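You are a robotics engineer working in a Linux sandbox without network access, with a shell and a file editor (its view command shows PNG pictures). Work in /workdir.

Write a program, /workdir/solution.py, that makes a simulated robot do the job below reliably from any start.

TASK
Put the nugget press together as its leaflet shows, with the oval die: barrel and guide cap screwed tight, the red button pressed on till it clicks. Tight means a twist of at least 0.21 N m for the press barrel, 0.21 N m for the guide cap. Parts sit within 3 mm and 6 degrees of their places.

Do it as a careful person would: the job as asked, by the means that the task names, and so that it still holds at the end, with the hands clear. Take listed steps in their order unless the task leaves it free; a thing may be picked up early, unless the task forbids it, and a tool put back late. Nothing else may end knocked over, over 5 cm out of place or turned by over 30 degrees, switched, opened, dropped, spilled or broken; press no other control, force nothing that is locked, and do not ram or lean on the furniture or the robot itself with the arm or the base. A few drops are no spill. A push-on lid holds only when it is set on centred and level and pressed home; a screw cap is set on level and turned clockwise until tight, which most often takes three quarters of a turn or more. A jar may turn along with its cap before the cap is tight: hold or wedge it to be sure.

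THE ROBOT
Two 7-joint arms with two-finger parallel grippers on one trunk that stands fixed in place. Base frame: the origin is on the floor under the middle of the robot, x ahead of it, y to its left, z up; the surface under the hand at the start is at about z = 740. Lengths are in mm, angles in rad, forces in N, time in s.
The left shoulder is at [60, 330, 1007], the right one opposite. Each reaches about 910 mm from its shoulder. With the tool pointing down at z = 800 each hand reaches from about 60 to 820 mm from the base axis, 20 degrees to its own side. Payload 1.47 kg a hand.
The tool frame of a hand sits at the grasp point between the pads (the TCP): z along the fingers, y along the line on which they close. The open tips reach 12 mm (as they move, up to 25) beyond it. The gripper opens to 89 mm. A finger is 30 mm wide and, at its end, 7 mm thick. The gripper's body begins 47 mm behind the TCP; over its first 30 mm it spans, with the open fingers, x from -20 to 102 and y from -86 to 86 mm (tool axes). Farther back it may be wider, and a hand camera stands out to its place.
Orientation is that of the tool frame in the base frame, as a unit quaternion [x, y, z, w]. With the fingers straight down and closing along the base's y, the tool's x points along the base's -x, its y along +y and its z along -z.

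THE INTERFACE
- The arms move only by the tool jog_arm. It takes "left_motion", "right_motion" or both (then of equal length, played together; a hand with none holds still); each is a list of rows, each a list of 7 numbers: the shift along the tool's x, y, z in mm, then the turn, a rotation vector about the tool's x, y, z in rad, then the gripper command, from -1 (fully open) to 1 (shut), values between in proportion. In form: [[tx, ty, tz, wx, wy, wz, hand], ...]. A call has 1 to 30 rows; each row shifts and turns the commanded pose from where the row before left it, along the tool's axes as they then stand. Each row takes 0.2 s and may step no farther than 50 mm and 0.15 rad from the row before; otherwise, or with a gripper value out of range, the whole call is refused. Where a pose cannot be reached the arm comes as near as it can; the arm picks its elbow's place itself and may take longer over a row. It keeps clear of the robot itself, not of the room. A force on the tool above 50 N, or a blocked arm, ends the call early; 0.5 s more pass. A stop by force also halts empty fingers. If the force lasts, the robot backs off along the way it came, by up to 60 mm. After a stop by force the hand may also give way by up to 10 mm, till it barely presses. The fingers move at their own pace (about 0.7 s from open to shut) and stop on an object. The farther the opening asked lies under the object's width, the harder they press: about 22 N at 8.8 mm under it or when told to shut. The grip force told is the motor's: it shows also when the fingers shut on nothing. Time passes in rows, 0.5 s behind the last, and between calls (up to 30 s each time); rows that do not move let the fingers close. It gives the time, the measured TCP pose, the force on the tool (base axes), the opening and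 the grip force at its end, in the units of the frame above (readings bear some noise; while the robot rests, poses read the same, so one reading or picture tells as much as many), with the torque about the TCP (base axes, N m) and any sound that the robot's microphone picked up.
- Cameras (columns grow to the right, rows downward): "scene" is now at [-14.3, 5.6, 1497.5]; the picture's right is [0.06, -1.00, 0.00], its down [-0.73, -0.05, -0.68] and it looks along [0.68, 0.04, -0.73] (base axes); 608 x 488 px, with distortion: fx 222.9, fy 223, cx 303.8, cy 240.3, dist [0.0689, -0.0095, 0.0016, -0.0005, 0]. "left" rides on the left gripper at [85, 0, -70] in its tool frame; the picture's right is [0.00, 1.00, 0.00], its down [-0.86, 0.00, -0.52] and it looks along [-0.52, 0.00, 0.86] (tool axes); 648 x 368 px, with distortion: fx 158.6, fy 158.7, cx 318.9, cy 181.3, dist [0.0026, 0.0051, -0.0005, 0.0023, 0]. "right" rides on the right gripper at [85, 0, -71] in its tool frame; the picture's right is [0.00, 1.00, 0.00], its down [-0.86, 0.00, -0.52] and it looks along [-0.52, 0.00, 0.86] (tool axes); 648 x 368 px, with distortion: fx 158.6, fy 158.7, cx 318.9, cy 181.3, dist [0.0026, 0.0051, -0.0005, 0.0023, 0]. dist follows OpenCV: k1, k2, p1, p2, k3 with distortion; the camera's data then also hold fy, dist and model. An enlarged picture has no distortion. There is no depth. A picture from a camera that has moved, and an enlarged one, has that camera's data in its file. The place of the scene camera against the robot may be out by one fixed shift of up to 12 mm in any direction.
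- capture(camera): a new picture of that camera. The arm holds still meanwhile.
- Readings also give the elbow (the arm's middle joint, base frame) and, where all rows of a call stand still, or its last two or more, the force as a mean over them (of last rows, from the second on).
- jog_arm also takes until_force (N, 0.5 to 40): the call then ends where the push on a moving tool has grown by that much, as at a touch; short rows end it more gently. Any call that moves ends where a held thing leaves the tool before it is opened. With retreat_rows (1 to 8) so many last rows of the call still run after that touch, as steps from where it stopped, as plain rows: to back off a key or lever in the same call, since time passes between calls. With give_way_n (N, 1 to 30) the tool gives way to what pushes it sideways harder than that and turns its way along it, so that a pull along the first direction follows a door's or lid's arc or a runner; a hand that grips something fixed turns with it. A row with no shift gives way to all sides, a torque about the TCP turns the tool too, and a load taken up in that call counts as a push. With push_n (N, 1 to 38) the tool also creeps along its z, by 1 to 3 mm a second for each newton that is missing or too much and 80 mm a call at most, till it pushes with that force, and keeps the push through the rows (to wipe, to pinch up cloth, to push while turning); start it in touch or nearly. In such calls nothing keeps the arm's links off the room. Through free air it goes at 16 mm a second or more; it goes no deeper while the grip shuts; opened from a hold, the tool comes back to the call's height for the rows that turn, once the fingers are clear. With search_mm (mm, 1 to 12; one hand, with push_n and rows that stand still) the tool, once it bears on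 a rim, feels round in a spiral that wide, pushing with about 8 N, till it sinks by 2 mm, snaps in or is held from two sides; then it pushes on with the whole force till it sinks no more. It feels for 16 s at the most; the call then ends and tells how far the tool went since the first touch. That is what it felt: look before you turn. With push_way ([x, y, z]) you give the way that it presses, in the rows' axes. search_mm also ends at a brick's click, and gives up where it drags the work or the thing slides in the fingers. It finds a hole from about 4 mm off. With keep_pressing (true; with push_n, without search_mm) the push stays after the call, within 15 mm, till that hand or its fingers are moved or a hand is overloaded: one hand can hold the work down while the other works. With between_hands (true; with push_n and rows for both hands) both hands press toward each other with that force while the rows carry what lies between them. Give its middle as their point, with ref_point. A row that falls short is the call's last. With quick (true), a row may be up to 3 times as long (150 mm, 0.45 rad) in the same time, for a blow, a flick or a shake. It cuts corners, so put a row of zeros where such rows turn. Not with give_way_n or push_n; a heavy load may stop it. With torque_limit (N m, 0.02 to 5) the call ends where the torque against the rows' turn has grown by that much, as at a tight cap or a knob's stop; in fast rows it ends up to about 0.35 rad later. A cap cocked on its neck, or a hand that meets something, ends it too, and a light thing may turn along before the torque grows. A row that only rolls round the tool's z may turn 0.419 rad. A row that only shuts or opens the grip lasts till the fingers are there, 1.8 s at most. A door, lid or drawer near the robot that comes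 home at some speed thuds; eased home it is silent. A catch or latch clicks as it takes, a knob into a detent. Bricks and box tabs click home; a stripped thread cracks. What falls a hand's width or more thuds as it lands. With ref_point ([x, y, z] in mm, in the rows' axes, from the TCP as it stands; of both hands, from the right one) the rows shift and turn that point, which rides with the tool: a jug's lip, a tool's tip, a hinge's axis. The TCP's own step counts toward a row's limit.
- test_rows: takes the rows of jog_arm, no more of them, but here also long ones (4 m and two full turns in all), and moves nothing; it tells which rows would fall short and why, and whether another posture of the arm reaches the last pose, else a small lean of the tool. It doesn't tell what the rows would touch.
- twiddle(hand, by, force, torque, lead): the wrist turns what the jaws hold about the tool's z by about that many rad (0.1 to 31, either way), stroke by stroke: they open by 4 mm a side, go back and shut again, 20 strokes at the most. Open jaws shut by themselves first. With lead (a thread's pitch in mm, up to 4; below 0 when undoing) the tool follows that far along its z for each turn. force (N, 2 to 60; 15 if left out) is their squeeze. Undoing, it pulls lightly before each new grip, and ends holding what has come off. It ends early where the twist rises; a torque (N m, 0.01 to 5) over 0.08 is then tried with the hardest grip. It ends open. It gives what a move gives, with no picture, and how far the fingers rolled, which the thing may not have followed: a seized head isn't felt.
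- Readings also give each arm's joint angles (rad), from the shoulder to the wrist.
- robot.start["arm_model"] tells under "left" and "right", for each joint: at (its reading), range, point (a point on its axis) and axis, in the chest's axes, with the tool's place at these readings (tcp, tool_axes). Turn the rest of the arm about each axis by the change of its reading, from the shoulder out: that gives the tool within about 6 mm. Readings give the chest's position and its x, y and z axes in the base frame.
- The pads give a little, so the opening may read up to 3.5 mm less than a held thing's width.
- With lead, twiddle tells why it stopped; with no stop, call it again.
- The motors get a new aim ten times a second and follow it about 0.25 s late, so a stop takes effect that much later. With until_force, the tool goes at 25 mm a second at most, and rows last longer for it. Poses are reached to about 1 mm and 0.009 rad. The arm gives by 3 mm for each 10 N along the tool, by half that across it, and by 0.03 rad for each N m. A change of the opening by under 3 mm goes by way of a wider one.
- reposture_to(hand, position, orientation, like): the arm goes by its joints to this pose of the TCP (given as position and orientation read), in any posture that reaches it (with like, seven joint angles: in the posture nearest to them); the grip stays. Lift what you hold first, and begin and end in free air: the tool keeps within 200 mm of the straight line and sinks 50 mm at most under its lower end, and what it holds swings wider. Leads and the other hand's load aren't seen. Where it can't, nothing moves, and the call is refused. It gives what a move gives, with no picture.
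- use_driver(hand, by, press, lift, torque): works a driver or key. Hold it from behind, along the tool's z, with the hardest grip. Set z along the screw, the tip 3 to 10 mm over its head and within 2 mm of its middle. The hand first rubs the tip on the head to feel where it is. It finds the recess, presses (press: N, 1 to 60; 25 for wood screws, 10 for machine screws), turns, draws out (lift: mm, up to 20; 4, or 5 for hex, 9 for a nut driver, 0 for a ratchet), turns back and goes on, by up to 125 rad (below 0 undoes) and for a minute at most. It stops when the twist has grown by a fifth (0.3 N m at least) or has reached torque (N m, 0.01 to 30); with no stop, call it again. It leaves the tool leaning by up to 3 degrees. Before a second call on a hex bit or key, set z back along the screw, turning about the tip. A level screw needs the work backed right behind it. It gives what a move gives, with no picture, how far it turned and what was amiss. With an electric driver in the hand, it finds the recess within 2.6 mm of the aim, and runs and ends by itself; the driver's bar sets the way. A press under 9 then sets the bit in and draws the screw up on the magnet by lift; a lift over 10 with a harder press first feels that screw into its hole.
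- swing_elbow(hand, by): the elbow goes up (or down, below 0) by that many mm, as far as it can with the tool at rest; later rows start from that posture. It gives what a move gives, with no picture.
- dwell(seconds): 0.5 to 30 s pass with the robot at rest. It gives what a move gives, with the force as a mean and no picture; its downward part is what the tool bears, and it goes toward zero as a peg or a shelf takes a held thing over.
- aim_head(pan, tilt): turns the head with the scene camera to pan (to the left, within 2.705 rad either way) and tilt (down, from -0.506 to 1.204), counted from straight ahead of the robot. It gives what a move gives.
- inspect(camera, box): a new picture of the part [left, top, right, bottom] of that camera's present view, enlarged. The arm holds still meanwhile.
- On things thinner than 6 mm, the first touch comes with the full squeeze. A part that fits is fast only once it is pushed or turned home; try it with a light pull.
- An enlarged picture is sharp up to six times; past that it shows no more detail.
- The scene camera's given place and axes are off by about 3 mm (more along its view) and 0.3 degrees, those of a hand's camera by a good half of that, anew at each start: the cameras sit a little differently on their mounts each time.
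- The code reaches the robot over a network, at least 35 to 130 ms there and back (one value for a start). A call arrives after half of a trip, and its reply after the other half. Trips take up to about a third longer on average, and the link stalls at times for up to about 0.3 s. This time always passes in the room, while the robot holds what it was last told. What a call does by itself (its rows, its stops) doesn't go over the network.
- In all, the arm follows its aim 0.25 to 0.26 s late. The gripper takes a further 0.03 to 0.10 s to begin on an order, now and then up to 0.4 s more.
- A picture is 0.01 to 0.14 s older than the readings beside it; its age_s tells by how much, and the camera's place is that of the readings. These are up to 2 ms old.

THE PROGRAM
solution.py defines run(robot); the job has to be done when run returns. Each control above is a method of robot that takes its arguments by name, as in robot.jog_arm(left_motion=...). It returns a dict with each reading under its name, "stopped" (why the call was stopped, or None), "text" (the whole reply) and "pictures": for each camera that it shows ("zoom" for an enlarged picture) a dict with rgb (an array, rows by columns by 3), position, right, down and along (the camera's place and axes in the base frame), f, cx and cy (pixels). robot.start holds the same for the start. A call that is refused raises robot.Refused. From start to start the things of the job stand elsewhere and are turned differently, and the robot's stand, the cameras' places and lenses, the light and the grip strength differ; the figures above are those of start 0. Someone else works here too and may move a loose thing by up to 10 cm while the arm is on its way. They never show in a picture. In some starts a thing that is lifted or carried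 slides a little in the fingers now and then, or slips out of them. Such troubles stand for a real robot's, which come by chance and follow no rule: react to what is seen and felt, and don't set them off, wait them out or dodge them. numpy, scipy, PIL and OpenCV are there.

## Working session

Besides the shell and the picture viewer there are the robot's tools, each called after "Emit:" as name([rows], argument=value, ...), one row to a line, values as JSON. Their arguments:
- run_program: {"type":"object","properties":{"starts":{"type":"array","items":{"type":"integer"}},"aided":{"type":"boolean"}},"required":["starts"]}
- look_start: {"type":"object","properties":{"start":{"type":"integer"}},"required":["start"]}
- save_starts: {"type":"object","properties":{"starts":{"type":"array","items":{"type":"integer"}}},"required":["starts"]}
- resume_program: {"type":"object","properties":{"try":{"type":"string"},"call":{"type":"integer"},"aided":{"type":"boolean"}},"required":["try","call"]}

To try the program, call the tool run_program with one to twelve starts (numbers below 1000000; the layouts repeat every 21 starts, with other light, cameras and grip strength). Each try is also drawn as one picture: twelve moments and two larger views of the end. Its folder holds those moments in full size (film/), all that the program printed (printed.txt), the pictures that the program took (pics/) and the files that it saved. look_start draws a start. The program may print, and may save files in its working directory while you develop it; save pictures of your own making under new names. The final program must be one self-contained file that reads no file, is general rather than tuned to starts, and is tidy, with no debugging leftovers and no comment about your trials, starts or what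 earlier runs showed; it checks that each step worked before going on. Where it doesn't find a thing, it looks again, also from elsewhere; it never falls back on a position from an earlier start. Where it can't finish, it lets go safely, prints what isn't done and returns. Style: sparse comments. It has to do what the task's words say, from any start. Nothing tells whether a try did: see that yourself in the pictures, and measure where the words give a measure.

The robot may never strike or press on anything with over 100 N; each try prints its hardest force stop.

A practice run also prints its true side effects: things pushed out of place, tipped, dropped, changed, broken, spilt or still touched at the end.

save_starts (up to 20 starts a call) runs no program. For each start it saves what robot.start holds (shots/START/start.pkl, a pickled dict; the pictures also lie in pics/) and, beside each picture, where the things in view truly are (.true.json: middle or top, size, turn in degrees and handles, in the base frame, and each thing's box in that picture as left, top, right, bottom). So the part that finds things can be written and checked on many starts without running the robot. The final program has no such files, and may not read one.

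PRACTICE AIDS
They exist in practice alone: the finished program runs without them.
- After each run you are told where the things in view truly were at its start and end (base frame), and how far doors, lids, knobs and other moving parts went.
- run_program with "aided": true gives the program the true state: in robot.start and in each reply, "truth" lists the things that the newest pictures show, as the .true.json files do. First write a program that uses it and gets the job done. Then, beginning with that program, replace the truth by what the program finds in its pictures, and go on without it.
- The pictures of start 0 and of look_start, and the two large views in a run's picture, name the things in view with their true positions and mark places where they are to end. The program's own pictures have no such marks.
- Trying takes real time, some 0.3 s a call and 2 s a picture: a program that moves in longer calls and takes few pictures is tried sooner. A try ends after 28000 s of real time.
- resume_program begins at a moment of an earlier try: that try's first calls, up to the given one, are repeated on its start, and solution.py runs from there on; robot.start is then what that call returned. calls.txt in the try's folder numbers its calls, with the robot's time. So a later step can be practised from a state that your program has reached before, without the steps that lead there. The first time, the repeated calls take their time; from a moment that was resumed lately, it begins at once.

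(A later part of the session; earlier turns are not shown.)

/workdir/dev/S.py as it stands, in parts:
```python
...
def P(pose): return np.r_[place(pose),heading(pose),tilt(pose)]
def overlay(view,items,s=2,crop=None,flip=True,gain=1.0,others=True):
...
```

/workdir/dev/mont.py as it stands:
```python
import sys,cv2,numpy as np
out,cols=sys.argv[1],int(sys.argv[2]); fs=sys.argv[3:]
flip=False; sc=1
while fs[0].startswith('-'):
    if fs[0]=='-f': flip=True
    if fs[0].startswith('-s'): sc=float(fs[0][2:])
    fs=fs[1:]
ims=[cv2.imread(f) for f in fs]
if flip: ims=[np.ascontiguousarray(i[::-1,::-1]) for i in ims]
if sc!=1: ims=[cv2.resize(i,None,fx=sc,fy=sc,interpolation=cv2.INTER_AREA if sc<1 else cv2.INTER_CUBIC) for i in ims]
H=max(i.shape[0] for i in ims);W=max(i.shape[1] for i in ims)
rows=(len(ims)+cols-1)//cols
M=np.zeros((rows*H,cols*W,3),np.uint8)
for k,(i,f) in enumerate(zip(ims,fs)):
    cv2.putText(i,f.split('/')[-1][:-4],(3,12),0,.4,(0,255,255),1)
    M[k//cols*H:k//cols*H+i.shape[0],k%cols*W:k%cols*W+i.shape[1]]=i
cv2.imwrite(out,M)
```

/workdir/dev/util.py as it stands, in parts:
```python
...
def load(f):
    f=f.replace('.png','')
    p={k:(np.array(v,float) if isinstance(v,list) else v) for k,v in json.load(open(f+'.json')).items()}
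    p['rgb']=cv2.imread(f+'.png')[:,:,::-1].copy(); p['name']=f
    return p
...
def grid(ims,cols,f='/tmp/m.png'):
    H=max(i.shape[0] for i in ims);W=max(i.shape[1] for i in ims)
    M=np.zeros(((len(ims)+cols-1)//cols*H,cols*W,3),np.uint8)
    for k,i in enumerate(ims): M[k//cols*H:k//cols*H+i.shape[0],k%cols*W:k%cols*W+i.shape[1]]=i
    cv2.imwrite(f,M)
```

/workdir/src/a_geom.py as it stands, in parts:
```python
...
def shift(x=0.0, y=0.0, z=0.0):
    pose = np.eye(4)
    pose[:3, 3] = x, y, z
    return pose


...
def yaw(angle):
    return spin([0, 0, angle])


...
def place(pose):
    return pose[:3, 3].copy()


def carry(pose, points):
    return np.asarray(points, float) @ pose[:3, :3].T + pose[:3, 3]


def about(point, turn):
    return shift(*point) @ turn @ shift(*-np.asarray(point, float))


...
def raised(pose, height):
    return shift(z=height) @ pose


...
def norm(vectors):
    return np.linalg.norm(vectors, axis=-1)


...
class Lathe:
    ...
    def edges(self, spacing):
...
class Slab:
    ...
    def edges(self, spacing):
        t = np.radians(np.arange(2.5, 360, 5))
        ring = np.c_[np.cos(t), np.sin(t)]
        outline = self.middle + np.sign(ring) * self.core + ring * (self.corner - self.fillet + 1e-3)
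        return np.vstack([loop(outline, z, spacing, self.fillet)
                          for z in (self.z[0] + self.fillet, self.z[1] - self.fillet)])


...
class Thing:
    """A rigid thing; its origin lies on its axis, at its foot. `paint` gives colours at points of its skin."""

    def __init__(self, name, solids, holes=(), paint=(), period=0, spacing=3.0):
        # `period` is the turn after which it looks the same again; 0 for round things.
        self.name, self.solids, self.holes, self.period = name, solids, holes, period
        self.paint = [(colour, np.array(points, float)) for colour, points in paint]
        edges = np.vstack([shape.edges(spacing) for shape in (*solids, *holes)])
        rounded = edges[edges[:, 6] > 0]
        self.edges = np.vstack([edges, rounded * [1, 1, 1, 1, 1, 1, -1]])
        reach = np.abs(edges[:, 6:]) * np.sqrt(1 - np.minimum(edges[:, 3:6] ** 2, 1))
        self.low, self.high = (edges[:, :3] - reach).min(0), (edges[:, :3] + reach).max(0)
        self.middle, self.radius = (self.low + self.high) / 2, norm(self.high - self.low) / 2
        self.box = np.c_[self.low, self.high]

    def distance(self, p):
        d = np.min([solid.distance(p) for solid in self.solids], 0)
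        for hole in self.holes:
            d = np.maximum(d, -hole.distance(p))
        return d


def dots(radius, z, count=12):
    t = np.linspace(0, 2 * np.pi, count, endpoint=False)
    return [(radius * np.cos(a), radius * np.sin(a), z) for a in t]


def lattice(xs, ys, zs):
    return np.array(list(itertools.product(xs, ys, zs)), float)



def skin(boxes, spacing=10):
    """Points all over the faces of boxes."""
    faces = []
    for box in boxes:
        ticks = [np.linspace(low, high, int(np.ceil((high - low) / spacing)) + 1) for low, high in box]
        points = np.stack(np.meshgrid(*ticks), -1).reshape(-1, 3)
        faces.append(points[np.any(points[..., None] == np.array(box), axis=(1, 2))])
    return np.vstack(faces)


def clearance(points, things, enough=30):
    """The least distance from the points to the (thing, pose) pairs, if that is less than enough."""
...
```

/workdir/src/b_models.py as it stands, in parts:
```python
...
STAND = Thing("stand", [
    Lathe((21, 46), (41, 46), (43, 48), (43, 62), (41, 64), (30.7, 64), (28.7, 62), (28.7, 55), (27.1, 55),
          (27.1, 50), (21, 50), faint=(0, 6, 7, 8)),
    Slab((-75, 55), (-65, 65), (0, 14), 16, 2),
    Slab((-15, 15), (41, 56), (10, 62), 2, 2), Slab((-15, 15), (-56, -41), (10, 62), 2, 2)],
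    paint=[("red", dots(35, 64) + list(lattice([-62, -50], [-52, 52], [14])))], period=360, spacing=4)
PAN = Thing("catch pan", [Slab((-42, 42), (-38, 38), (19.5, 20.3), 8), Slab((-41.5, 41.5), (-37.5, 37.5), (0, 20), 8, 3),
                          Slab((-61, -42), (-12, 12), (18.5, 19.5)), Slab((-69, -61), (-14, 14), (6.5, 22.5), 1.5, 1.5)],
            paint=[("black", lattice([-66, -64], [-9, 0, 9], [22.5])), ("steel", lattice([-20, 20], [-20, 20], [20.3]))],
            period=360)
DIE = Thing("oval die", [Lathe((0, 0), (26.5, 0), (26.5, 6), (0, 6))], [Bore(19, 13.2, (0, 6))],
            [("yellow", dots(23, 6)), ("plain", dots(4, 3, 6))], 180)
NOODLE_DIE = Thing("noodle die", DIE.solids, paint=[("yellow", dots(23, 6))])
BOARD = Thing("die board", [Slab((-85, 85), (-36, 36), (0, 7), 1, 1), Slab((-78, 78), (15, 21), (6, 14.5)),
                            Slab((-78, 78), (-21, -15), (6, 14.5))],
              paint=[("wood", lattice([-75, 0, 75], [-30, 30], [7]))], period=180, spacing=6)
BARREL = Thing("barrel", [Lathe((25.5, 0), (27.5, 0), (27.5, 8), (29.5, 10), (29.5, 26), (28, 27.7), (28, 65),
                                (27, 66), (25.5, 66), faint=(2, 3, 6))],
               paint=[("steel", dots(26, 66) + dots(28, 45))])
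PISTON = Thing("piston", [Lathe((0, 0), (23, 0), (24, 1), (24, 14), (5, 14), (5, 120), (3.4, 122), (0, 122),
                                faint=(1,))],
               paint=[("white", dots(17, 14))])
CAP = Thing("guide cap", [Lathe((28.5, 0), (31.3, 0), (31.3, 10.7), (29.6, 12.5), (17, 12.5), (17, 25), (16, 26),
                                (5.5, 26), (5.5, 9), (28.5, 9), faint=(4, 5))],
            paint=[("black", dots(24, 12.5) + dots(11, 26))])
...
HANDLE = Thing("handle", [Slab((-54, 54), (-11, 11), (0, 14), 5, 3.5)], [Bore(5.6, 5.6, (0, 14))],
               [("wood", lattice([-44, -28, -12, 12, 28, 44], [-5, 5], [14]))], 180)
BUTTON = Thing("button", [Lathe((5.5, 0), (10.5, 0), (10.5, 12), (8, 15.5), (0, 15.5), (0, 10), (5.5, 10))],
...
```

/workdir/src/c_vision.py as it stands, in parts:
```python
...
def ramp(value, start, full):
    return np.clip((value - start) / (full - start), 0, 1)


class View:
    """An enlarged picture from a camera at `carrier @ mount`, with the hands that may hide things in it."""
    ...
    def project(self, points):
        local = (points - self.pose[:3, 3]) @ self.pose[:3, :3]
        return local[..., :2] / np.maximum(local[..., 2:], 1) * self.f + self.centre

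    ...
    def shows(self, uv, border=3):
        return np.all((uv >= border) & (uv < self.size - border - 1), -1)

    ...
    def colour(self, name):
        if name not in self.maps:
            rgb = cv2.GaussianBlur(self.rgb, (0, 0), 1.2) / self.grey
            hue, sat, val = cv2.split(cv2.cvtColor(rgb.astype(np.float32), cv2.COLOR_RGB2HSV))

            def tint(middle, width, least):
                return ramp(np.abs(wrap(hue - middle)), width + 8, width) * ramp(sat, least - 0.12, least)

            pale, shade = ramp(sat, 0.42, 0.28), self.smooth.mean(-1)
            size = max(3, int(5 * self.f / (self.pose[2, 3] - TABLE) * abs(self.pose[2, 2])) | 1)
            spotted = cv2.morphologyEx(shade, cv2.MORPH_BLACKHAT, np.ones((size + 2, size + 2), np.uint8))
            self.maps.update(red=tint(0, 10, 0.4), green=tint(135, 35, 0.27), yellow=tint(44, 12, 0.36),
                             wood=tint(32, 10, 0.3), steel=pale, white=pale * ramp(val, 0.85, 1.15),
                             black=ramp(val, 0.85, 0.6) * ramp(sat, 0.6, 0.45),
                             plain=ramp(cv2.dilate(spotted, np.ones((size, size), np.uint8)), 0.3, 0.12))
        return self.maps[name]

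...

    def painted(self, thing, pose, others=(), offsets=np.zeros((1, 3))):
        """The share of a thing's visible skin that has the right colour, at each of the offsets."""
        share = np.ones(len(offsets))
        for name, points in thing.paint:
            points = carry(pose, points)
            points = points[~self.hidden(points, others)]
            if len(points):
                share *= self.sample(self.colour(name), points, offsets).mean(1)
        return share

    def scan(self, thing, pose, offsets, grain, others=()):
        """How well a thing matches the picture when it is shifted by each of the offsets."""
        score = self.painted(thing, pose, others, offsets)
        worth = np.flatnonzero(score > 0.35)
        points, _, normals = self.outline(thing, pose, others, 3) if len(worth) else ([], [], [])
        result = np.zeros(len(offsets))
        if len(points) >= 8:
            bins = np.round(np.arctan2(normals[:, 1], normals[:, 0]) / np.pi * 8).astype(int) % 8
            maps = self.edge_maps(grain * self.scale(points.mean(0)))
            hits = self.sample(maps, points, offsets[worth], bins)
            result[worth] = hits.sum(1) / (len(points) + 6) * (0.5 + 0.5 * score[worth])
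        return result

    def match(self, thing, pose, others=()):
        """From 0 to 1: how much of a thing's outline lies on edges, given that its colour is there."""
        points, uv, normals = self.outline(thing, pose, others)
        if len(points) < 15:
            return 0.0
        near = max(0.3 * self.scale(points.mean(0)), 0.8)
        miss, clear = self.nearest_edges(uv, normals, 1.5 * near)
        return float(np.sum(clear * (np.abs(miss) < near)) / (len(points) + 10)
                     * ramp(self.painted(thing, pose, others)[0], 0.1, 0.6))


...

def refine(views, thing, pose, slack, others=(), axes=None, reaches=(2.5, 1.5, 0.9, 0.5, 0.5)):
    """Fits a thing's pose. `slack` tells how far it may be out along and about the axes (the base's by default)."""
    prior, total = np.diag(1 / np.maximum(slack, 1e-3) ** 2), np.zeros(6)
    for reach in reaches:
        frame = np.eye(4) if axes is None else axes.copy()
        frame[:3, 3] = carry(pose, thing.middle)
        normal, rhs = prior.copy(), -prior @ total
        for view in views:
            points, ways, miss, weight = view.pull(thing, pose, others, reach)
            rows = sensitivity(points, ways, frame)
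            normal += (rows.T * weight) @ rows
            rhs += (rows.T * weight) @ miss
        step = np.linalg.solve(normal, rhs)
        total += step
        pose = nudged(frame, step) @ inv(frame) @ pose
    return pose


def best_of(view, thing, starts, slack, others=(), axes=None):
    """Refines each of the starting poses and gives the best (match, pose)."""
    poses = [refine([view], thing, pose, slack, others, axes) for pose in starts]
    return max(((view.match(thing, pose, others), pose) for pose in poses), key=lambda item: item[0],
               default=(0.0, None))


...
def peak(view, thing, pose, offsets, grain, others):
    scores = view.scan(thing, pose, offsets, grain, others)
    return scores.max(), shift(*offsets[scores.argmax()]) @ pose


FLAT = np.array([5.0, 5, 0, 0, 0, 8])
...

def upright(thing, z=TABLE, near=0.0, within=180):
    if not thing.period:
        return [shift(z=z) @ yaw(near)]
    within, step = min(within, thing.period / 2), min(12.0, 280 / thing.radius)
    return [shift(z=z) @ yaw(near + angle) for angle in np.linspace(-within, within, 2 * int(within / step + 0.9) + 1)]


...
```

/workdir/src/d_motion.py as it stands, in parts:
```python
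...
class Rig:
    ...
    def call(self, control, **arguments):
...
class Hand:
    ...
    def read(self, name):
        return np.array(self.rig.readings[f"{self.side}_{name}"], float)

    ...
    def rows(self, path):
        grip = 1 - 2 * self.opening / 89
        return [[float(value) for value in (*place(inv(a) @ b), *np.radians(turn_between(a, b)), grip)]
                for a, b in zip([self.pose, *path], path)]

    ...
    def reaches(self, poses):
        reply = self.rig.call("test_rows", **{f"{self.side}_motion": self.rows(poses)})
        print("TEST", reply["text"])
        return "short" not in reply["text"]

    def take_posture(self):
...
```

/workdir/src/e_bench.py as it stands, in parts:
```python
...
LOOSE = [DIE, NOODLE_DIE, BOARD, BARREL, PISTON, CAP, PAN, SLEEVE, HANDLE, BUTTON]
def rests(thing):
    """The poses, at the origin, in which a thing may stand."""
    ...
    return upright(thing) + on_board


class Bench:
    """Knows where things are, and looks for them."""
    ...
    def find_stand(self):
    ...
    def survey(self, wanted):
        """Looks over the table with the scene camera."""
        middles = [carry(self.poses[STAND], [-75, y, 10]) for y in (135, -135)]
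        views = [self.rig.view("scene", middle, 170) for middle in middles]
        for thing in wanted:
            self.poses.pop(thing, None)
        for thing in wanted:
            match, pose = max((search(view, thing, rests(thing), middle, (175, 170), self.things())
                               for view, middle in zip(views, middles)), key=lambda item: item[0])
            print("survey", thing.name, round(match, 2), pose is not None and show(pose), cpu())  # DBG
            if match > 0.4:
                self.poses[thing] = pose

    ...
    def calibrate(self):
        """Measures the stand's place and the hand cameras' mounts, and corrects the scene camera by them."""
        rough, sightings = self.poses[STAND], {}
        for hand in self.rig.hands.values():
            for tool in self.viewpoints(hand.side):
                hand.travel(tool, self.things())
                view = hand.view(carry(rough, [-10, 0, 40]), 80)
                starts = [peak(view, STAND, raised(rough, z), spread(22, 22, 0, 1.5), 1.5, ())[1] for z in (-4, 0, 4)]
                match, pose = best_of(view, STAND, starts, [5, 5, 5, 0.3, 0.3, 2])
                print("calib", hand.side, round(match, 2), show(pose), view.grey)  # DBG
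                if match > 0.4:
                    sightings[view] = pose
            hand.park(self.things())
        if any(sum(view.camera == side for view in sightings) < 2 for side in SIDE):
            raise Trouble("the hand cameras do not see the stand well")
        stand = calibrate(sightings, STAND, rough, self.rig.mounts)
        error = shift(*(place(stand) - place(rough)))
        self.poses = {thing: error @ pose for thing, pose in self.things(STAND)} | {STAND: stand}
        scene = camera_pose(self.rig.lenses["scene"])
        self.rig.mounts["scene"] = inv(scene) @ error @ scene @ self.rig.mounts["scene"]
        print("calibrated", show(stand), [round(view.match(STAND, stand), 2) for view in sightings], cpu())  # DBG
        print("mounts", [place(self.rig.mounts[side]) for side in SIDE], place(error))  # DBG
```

```bash
cd /workdir; cat >> dev/S.py <<'E'
THINGS={t.name:t for t in list(globals().values()) if isinstance(t,Thing)}
def show(pose): return P(pose)
def cpu(): return 'cpu %.0f' % time.process_time()
def runviews(run):
    import pickle,os
    d=glob.glob(f'/workdir/runs/{run}*')[0]
    log=pickle.load(open(d+'/log.pkl','rb'))
    files=sorted(glob.glob(d+'/pics/*_zoom.png'),key=lambda f:int(os.path.basename(f).split('_')[0]))
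    out=[]
    for e,f in zip(log,files[-len(log):] if len(files)>=len(log) else files):
        out.append(Lazy(e,f))
    return out
class Lazy:
    def __init__(s,e,f): s.e,s.file,s.n,s.camera=e,f,e['n'],e['camera']; s._v=None
    @property
    def v(s):
        if s._v is None:
            e=s.e; p=dict(rgb=cv2.imread(s.file)[:,:,::-1],f=e['f'],cx=e['cx'],cy=e['cy'])
            s._v=View(p,e['camera'],e['carrier'],e['mount'],e['hands']); s._v.grey=e['grey']
        return s._v
    @property
    def things(s): return [(THINGS[n],p) for n,p in list(s.e['poses'].items())+s.e['load']]
def byn(run,n): return min(runviews(run),key=lambda l:abs(l.n-n))
E
ls runs/015_start9/pics | grep png; python dev/mont.py /tmp/m.png 2 runs/015_start9/pics/{006,008}_zoom.png runs/015_start0/pics/{006,008}_zoom.png
```

```text
000_left.png
000_right.png
000_scene.png
005_zoom.png
008_zoom.png
010_zoom.png
014_zoom.png
018_zoom.png
022_zoom.png
026_zoom.png
033_zoom.png
037_zoom.png
041_zoom.png
045_zoom.png[ WARN:0@0.035] global loadsave.cpp:275 findDecoder imread_('runs/015_start9/pics/006_zoom.png'): can't open/read file: check file path/integrity
[ WARN:0@0.053] global loadsave.cpp:275 findDecoder imread_('runs/015_start0/pics/006_zoom.png'): can't open/read file: check file path/integrity
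Traceback (most recent call last):
  File "/workdir/dev/mont.py", line 11, in <module>
    H=max(i.shape[0] for i in ims);W=max(i.shape[1] for i in ims)
  File "/workdir/dev/mont.py", line 11, in <genexpr>
    H=max(i.shape[0] for i in ims);W=max(i.shape[1] for i in ims)
          ^^^^^^^
AttributeError: 'NoneType' object has no attribute 'shape'
```

View /tmp/m.png

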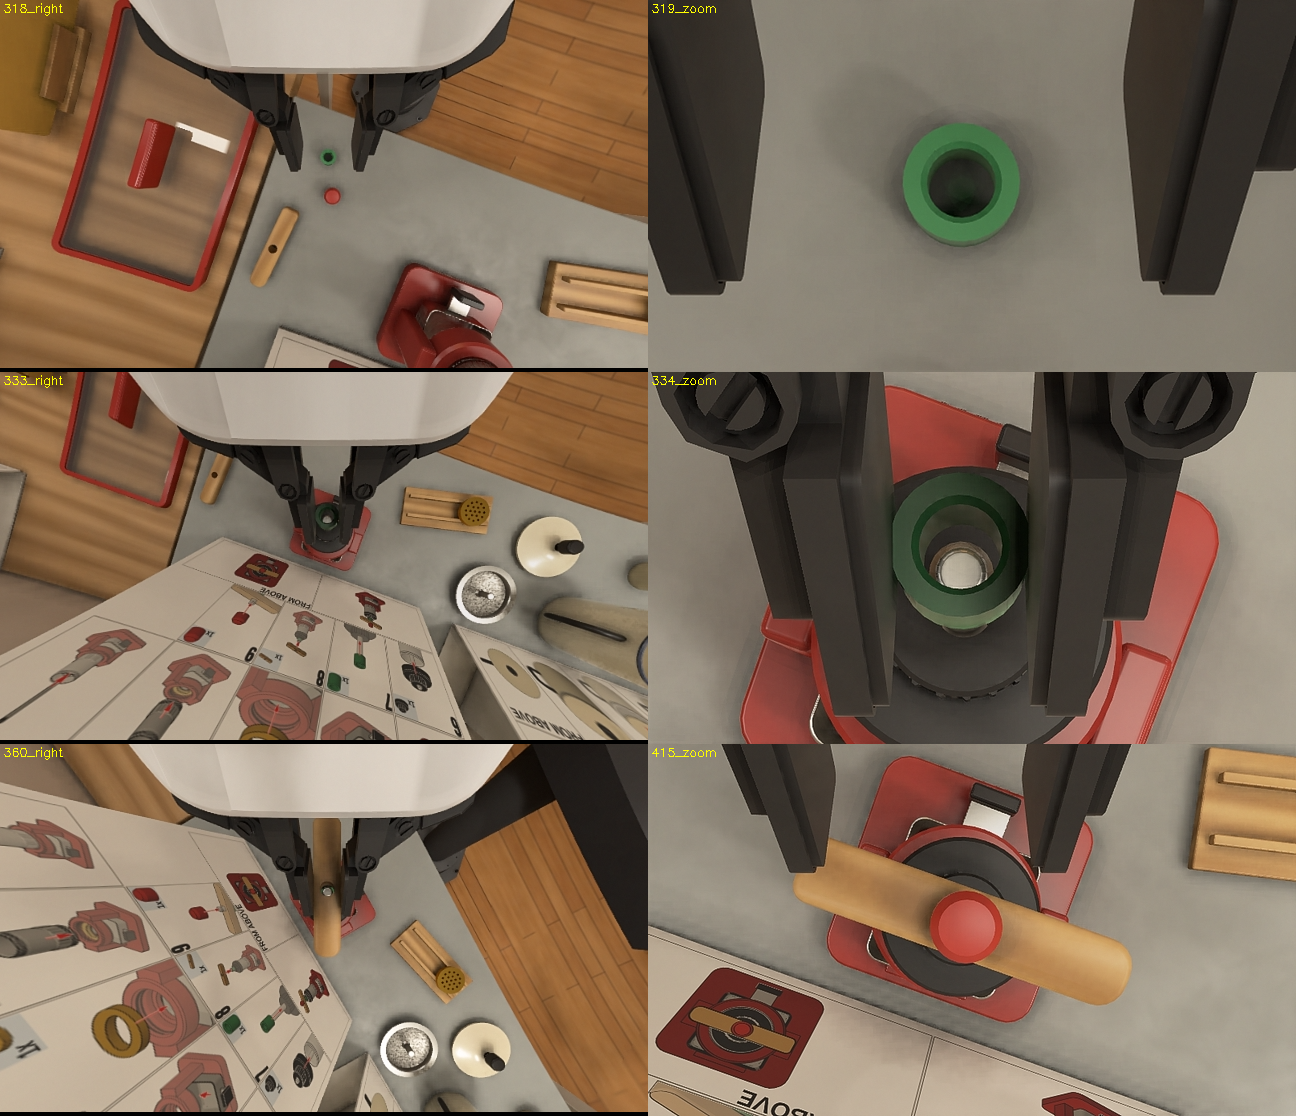

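```bash
cd /workdir; python dev/mont.py /tmp/m.png 2 runs/015_start9/pics/{008,010}_zoom.png runs/015_start0/pics/{008,010}_zoom.png
```

```text
(no output)
```

View /tmp/m.png

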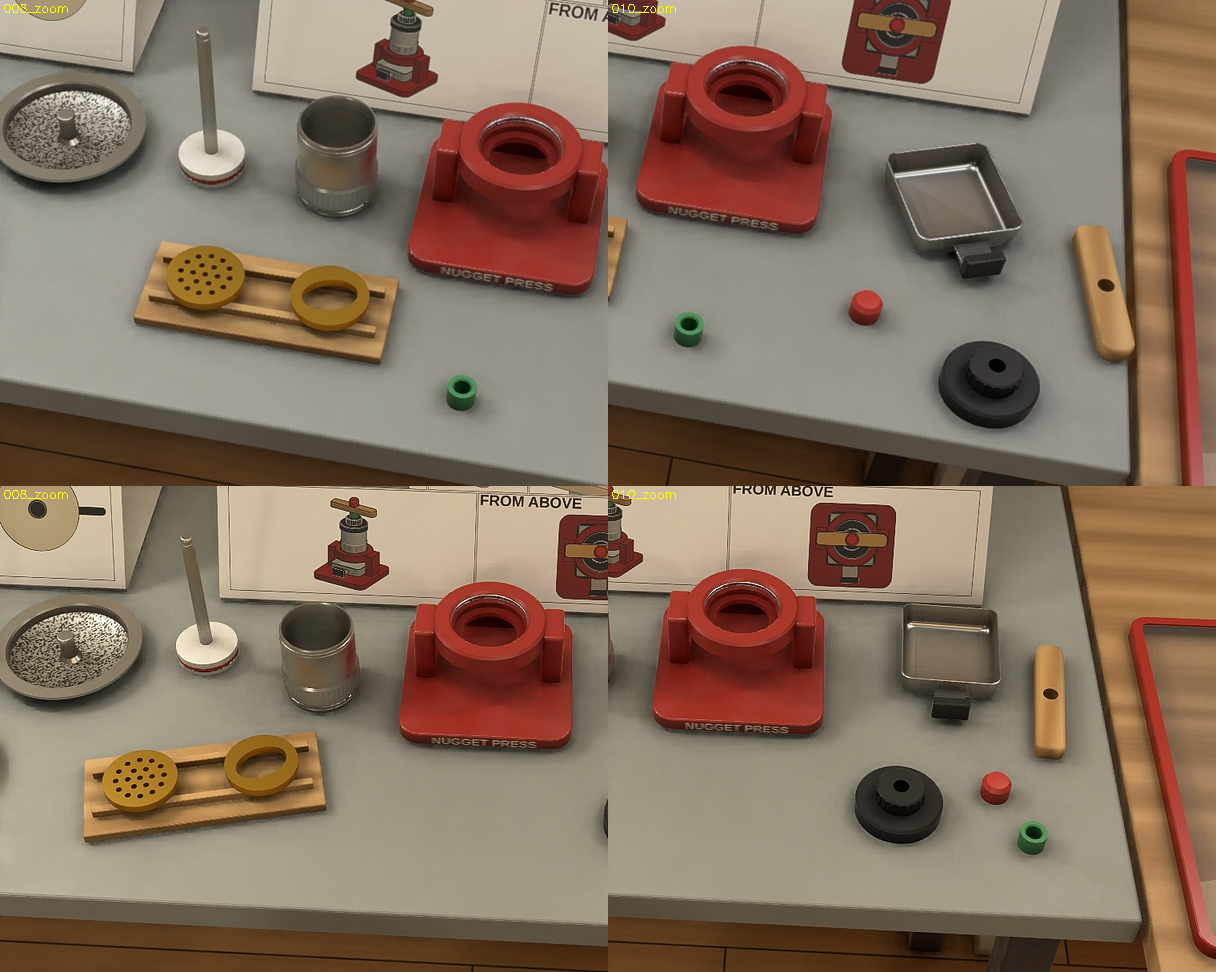

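```bash
cd /workdir; cat > /tmp/a.py <<'E'
import sys; sys.path.insert(0,'/workdir/dev')
from S import *
Ls=runviews('015_start9')
v1,v2=Ls[1].v,Ls[2].v
e=shift(4,1,0)
tr={STAND:shift(723,30,740),HANDLE:shift(638,-231,740)@yaw(10),BARREL:shift(715,157,740),DIE:shift(598,137,754.5)@yaw(-70),NOODLE_DIE:shift(598,223,754.5),BOARD:shift(598,180,740)@yaw(90),PAN:shift(685,-130,740)@yaw(22)@shift(13.5),CAP:shift(544,-158,740),PISTON:shift(721,251,740)}
ims=[]
for v in (v1,v2):
    items=[]
    for t,p in tr.items():
        if not v.shows(v.project(place(p))): continue
        oth=[(a,e@b) for a,b in tr.items() if a is not t]
        m,q=best_of(v,t,[e@p,shift(-2)@e@p],FLAT,oth)
        print(t.name,round(m,2),P(q),v.painted(t,q,oth))
        items.append((t,q))
    ims.append(overlay(v,items,2))
grid([ims[0][100:800,:],ims[1][200:900]],1)
E
python /tmp/a.py
```

```text
stand 0.65 [727.65  31.05 740.     0.14   0.  ] [1.]
barrel 0.62 [719.63 158.32 740.     0.     0.  ] [0.91]
oval die 0.89 [602.4  139.29 754.5  -70.15   0.  ] [0.93]
noodle die 0.74 [602.64 225.87 754.5   -0.02   0.  ] [1.]
die board 0.6 [602.09 182.29 740.    89.84   0.  ] [1.]
piston 0.66 [725.62 253.26 740.    -0.01   0.  ] [0.95]
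stand 0.69 [727.68  31.05 740.     0.13   0.  ] [1.]
handle 0.68 [ 640.43 -231.71  740.     10.01    0.  ] [1.]
catch pan 0.61 [ 702.01 -123.83  740.     21.73    0.  ] [1.]
guide cap 0.76 [ 546.95 -158.49  740.      0.05    0.  ] [1.]
```

View /tmp/m.png

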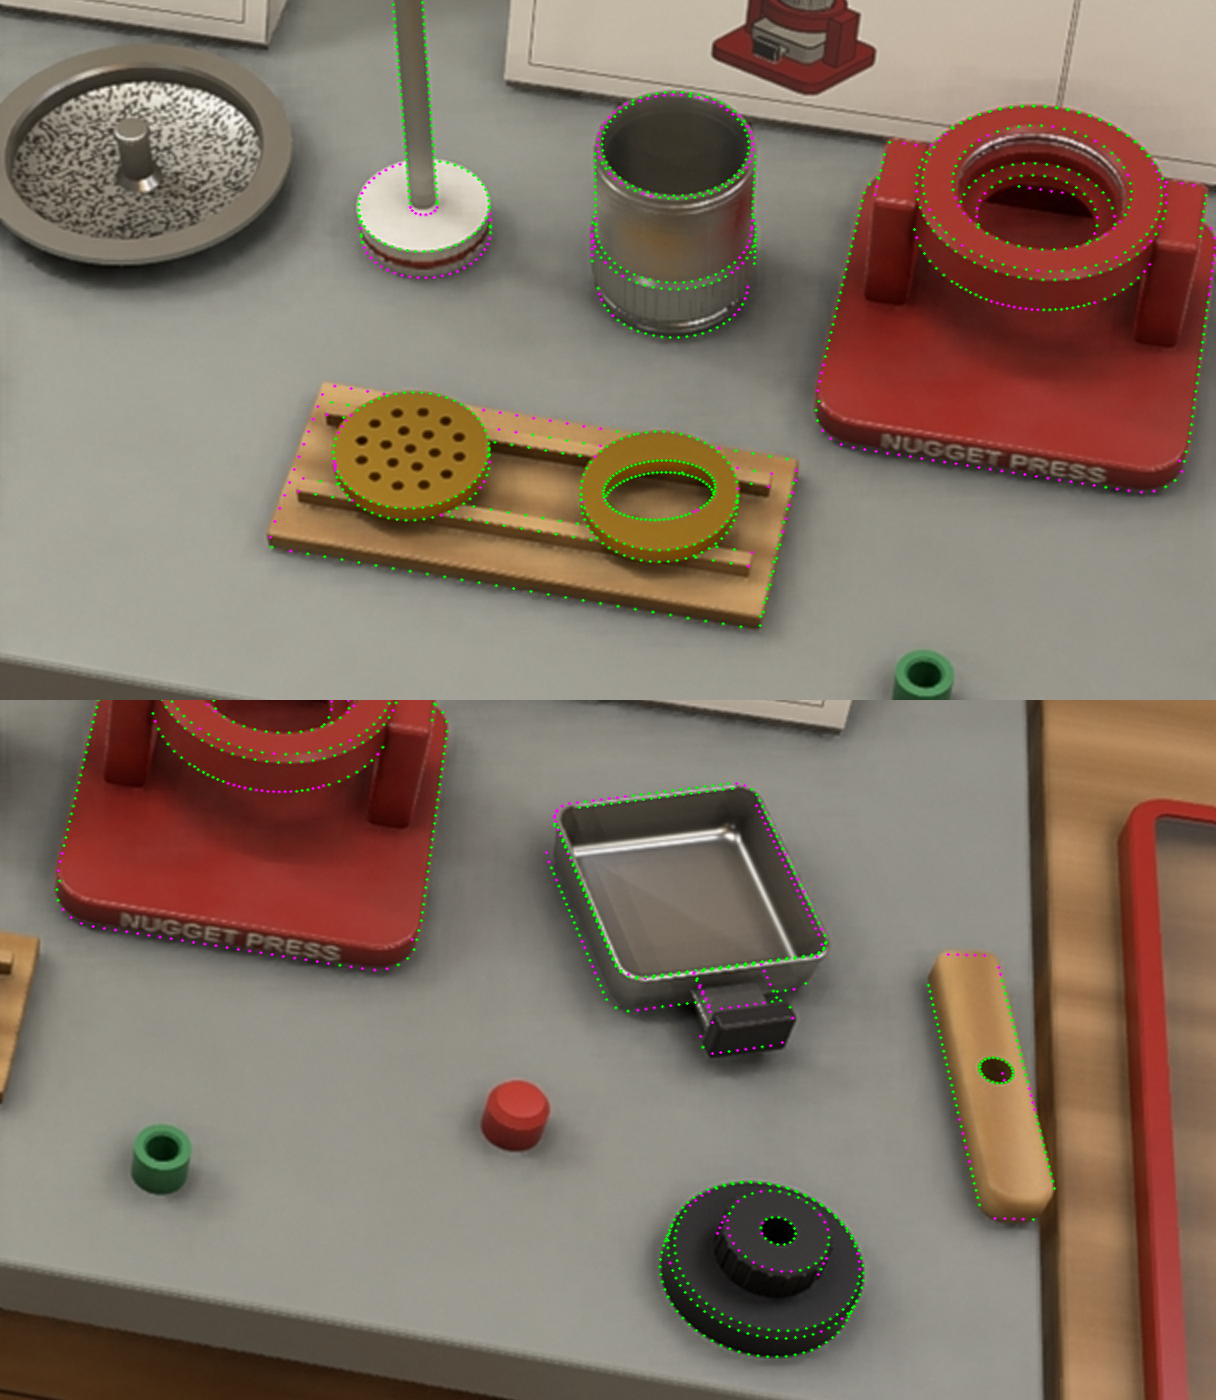

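```bash
cd /workdir; python - <<'E'
s=open('/workdir/src/c_vision.py').read()
a=s.index('def best_of'); b=s.index('def upright')
s=s[:a]+'''def best(results):
    return max(results, key=lambda result: result[0], default=(0.0, None))


def best_of(view, thing, starts, slack, others=(), axes=None):
    """Refines each of the starting poses and gives the best (match, pose)."""
    poses = [refine([view], thing, pose, slack, others, axes) for pose in starts]
    return best((view.match(thing, pose, others), pose) for pose in poses)


def spread(x, y, z, grain):
    return lattice(*(grain * np.arange(-np.ceil(half / grain), np.ceil(half / grain) + 1) for half in (x, y, z)))


def peaks(view, thing, pose, offsets, grain, others=(), count=1, marks=()):
    """The best few (score, pose) among the shifts of a pose."""
    scores, found = view.scan(thing, pose, offsets, grain, others, marks), []
    while len(found) < count and scores.max() > 0:
        offset = offsets[scores.argmax()]
        found.append((scores.max(), shift(*offset) @ pose))
        scores[norm(offsets - offset) < 3 * grain] = 0
    return found


def overlaps(thing, pose, others):
    middle = carry(pose, thing.middle)
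    return (any(norm(carry(at, other.middle) - middle) < 5 for other, at in others)
            or clearance(carry(pose, thing.edges[:, :3]), others, 0) < -2.5)


FLAT = np.array([5.0, 5, 0, 0, 0, 8])


def search(view, thing, rests, middle, span, others=(), rejected=()):
    """The best (match, pose) of a thing within `span` (x, y) of `middle`; `rests` are its poses at the origin."""
    grain = 2.0 if thing.radius < 50 else 3.0
    counts = np.ceil(10 * np.asarray(span) / norm(place(view.pose) - middle) - 0.5).clip(1).astype(int)
    half = np.asarray(span) / counts
    offsets, found = spread(*half, 0, grain), []
    for index, rest in itertools.product(itertools.product(*map(range, counts)), rests):
        centre = shift(*(middle[:2] - span + half * (2 * np.array(index) + 1)))
        found += peaks(view, thing, centre @ rest, offsets, grain, others if max(span) < 30 else (), 3, thing.marks)
    coarse = []
    for _, pose in sorted(found, key=lambda result: -result[0]):
        if len(coarse) < 12 and sum(norm(place(pose)[:2] - place(other)[:2]) < 12 for other in coarse) < 3:
            if all(norm(place(pose)[:2] - spot[:2]) > 15 for spot in rejected) and not overlaps(thing, pose, others):
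                coarse.append(pose)
    fine = [result for pose in coarse for result in peaks(view, thing, pose, spread(4, 4, 0, 0.7), 0.7, others, 2)]
    starts = [pose for _, pose in sorted(fine, key=lambda result: -result[0])[:5]]
    return best_of(view, thing, starts + coarse[:1], FLAT, others)


'''+s[b:]
s=s.replace('reaches=(2.5, 1.5, 0.9, 0.5, 0.5)','reaches=(1.8, 1.2, 0.8, 0.5, 0.5)')
s=s.replace('''    def painted(self, thing, pose, others=(), offsets=np.zeros((1, 3))):
        """The share of a thing's visible skin that has the right colour, at each of the offsets."""
        share = np.ones(len(offsets))
        for name, points in thing.paint:
''','''    def painted(self, paint, pose, others=(), offsets=np.zeros((1, 3))):
        """The share of a thing's visible paint that has the right colour, at each of the offsets."""
        share = np.ones(len(offsets))
        for name, points in paint:
''')
s=s.replace('''    def scan(self, thing, pose, offsets, grain, others=()):''','''    def scan(self, thing, pose, offsets, grain, others=(), marks=()):''')
s=s.replace("score = self.painted(thing, pose, others, offsets)","score = self.painted([*thing.paint, *marks], pose, others, offsets)")
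s=s.replace("ramp(self.painted(thing, pose, others)[0], 0.1, 0.6)","ramp(self.painted(thing.paint, pose, others)[0], 0.1, 0.6)")
s=s.replace("black=ramp(val, 0.85, 0.6) * ramp(sat, 0.6, 0.45),","black=ramp(val, 0.85, 0.6) * ramp(sat, 0.6, 0.45), dark=ramp(val, 0.85, 0.6),")
open('/workdir/src/c_vision.py','w').write(s)
s=open('/workdir/src/a_geom.py').read()
s=s.replace('''    """A rigid thing; its origin lies on its axis, at its foot. `paint` gives colours at points of its skin."""

    def __init__(self, name, solids, holes=(), paint=(), period=0, spacing=3.0):
        # `period` is the turn after which it looks the same again; 0 for round things.
        self.name, self.solids, self.holes, self.period = name, solids, holes, period
        self.paint = [(colour, np.array(points, float)) for colour, points in paint]
''','''    """A rigid thing with its origin on its axis, at its foot.

    `paint` gives colours at points of its skin, `marks` those that show only while it lies about.
    `period` is the turn after which it looks the same again, 0 if it is round.
    """

    def __init__(self, name, solids, holes=(), paint=(), marks=(), period=0, spacing=3.0):
        self.name, self.solids, self.holes = name, solids, holes
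        self.paint, self.marks, self.period = paint, marks, period
''')
s=s.replace('''


def skin(''','''

def skin(''').replace("\n\n\n\n","\n\n\n")
s=s.replace("return np.array(list(itertools.product(xs, ys, zs)), float)\n\ndef","return np.array(list(itertools.product(xs, ys, zs)), float)\n\n\ndef")
open('/workdir/src/a_geom.py','w').write(s)
s=open('/workdir/src/b_models.py').read()
s=s.replace('''[("yellow", dots(23, 6)), ("plain", dots(4, 3, 6))], 180)''','''[("yellow", dots(23, 6))], [("plain", dots(4, 3, 6))], 180)''')
s=s.replace('''[-5, 5], [14]))], 180)''','''[-5, 5], [14]))], [("dark", dots(2, 14, 4))], 180)''')
open('/workdir/src/b_models.py','w').write(s)
s=open('/workdir/src/e_bench.py').read()
s=s.replace('''                starts = [peak(view, STAND, raised(rough, z), spread(22, 22, 0, 1.5), 1.5, ())[1] for z in (-4, 0, 4)]
''','''                starts = [pose for z in (-4, 0, 4)
                          for _, pose in peaks(view, STAND, raised(rough, z), spread(22, 22, 0, 1.2), 1.2)]
''')
s=s.replace('''            match, pose = max((search(view, thing, rests(thing), middle, (175, 170), self.things())
                               for view, middle in zip(views, middles)), key=lambda item: item[0])
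''','''            match, pose = best(search(view, thing, rests(thing), middle, (175, 170), self.things())
                               for view, middle in zip(views, middles))
''')
open('/workdir/src/e_bench.py','w').write(s)
s=open('/workdir/src/d_motion.py').read()
s=s.replace('''        reply = self.rig.call("test_rows", **{f"{self.side}_motion": self.rows(poses)})
        print("TEST", reply["text"])
        return "short" not in reply["text"]
''','''        return "fall short" not in self.rig.call("test_rows", **{f"{self.side}_motion": self.rows(poses)})["text"]
''')
open('/workdir/src/d_motion.py','w').write(s)
E
cat > dev/tsurvey.py <<'E'
import sys; sys.path.insert(0,'/workdir/dev')
from S import *
class FakeRig:
    def __init__(s,Ls): s.Ls=list(Ls)
    def view(s,*a): return s.Ls.pop(0).v
for run in sys.argv[1:]:
    print('==',run)
    b=Bench(FakeRig(runviews(run))); b.find_stand(); b.survey(LOOSE)
E
python dev/tsurvey.py 015_start0 015_start9
```

```text
== 015_start0
stand 0.75 [729.53  31.78 740.     0.88   0.  ] [148. 142. 124.]
survey oval die 0.89 [612.71 191.06 754.5  -55.3    0.  ] cpu 24
survey noodle die 0.85 [592.3  275.43 754.5    0.     0.  ] cpu 26
survey die board 0.62 [602.17 232.73 740.   -75.96   0.  ] cpu 35
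survey barrel 0.61 [709.59 160.88 740.    -0.02   0.  ] cpu 39
survey piston 0.71 [740.3  256.93 740.     0.     0.  ] cpu 42
survey guide cap 0.76 [589.3  -88.82 740.    -0.01   0.  ] cpu 46
survey catch pan 0.68 [ 742.23 -132.98  740.     -3.68    0.  ] cpu 66
survey sleeve 0.76 [ 563.69 -181.92  740.      0.      0.  ] cpu 67
survey handle 0.64 [ 698.23 -207.92  740.     -5.73    0.  ] cpu 72
survey button 0.86 [ 607.94 -159.91  740.      0.02    0.  ] cpu 74
== 015_start9
stand 0.69 [727.88  31.13 740.     0.17   0.  ] [144. 141. 132.]
survey oval die 0.9 [602.39 139.29 754.5  -69.9    0.  ] cpu 97
survey noodle die 0.82 [602.68 226.23 754.5    0.     0.  ] cpu 99
survey die board 0.63 [602.08 183.07 740.    89.85   0.  ] cpu 107
survey barrel 0.65 [719.56 158.43 740.    -0.     0.  ] cpu 111
survey piston 0.67 [726.64 253.62 740.    -0.01   0.  ] cpu 114
survey guide cap 0.77 [ 546.95 -158.6   740.      0.01    0.  ] cpu 119
survey catch pan 0.56 [ 702.14 -123.87  740.     21.07    0.  ] cpu 138
survey sleeve 0.68 [548.96  40.01 740.     0.     0.  ] cpu 140
survey handle 0.65 [ 640.45 -231.69  740.      9.95    0.  ] cpu 145
survey button 0.84 [593.03 -74.62 740.     0.01   0.  ] cpu 147
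```

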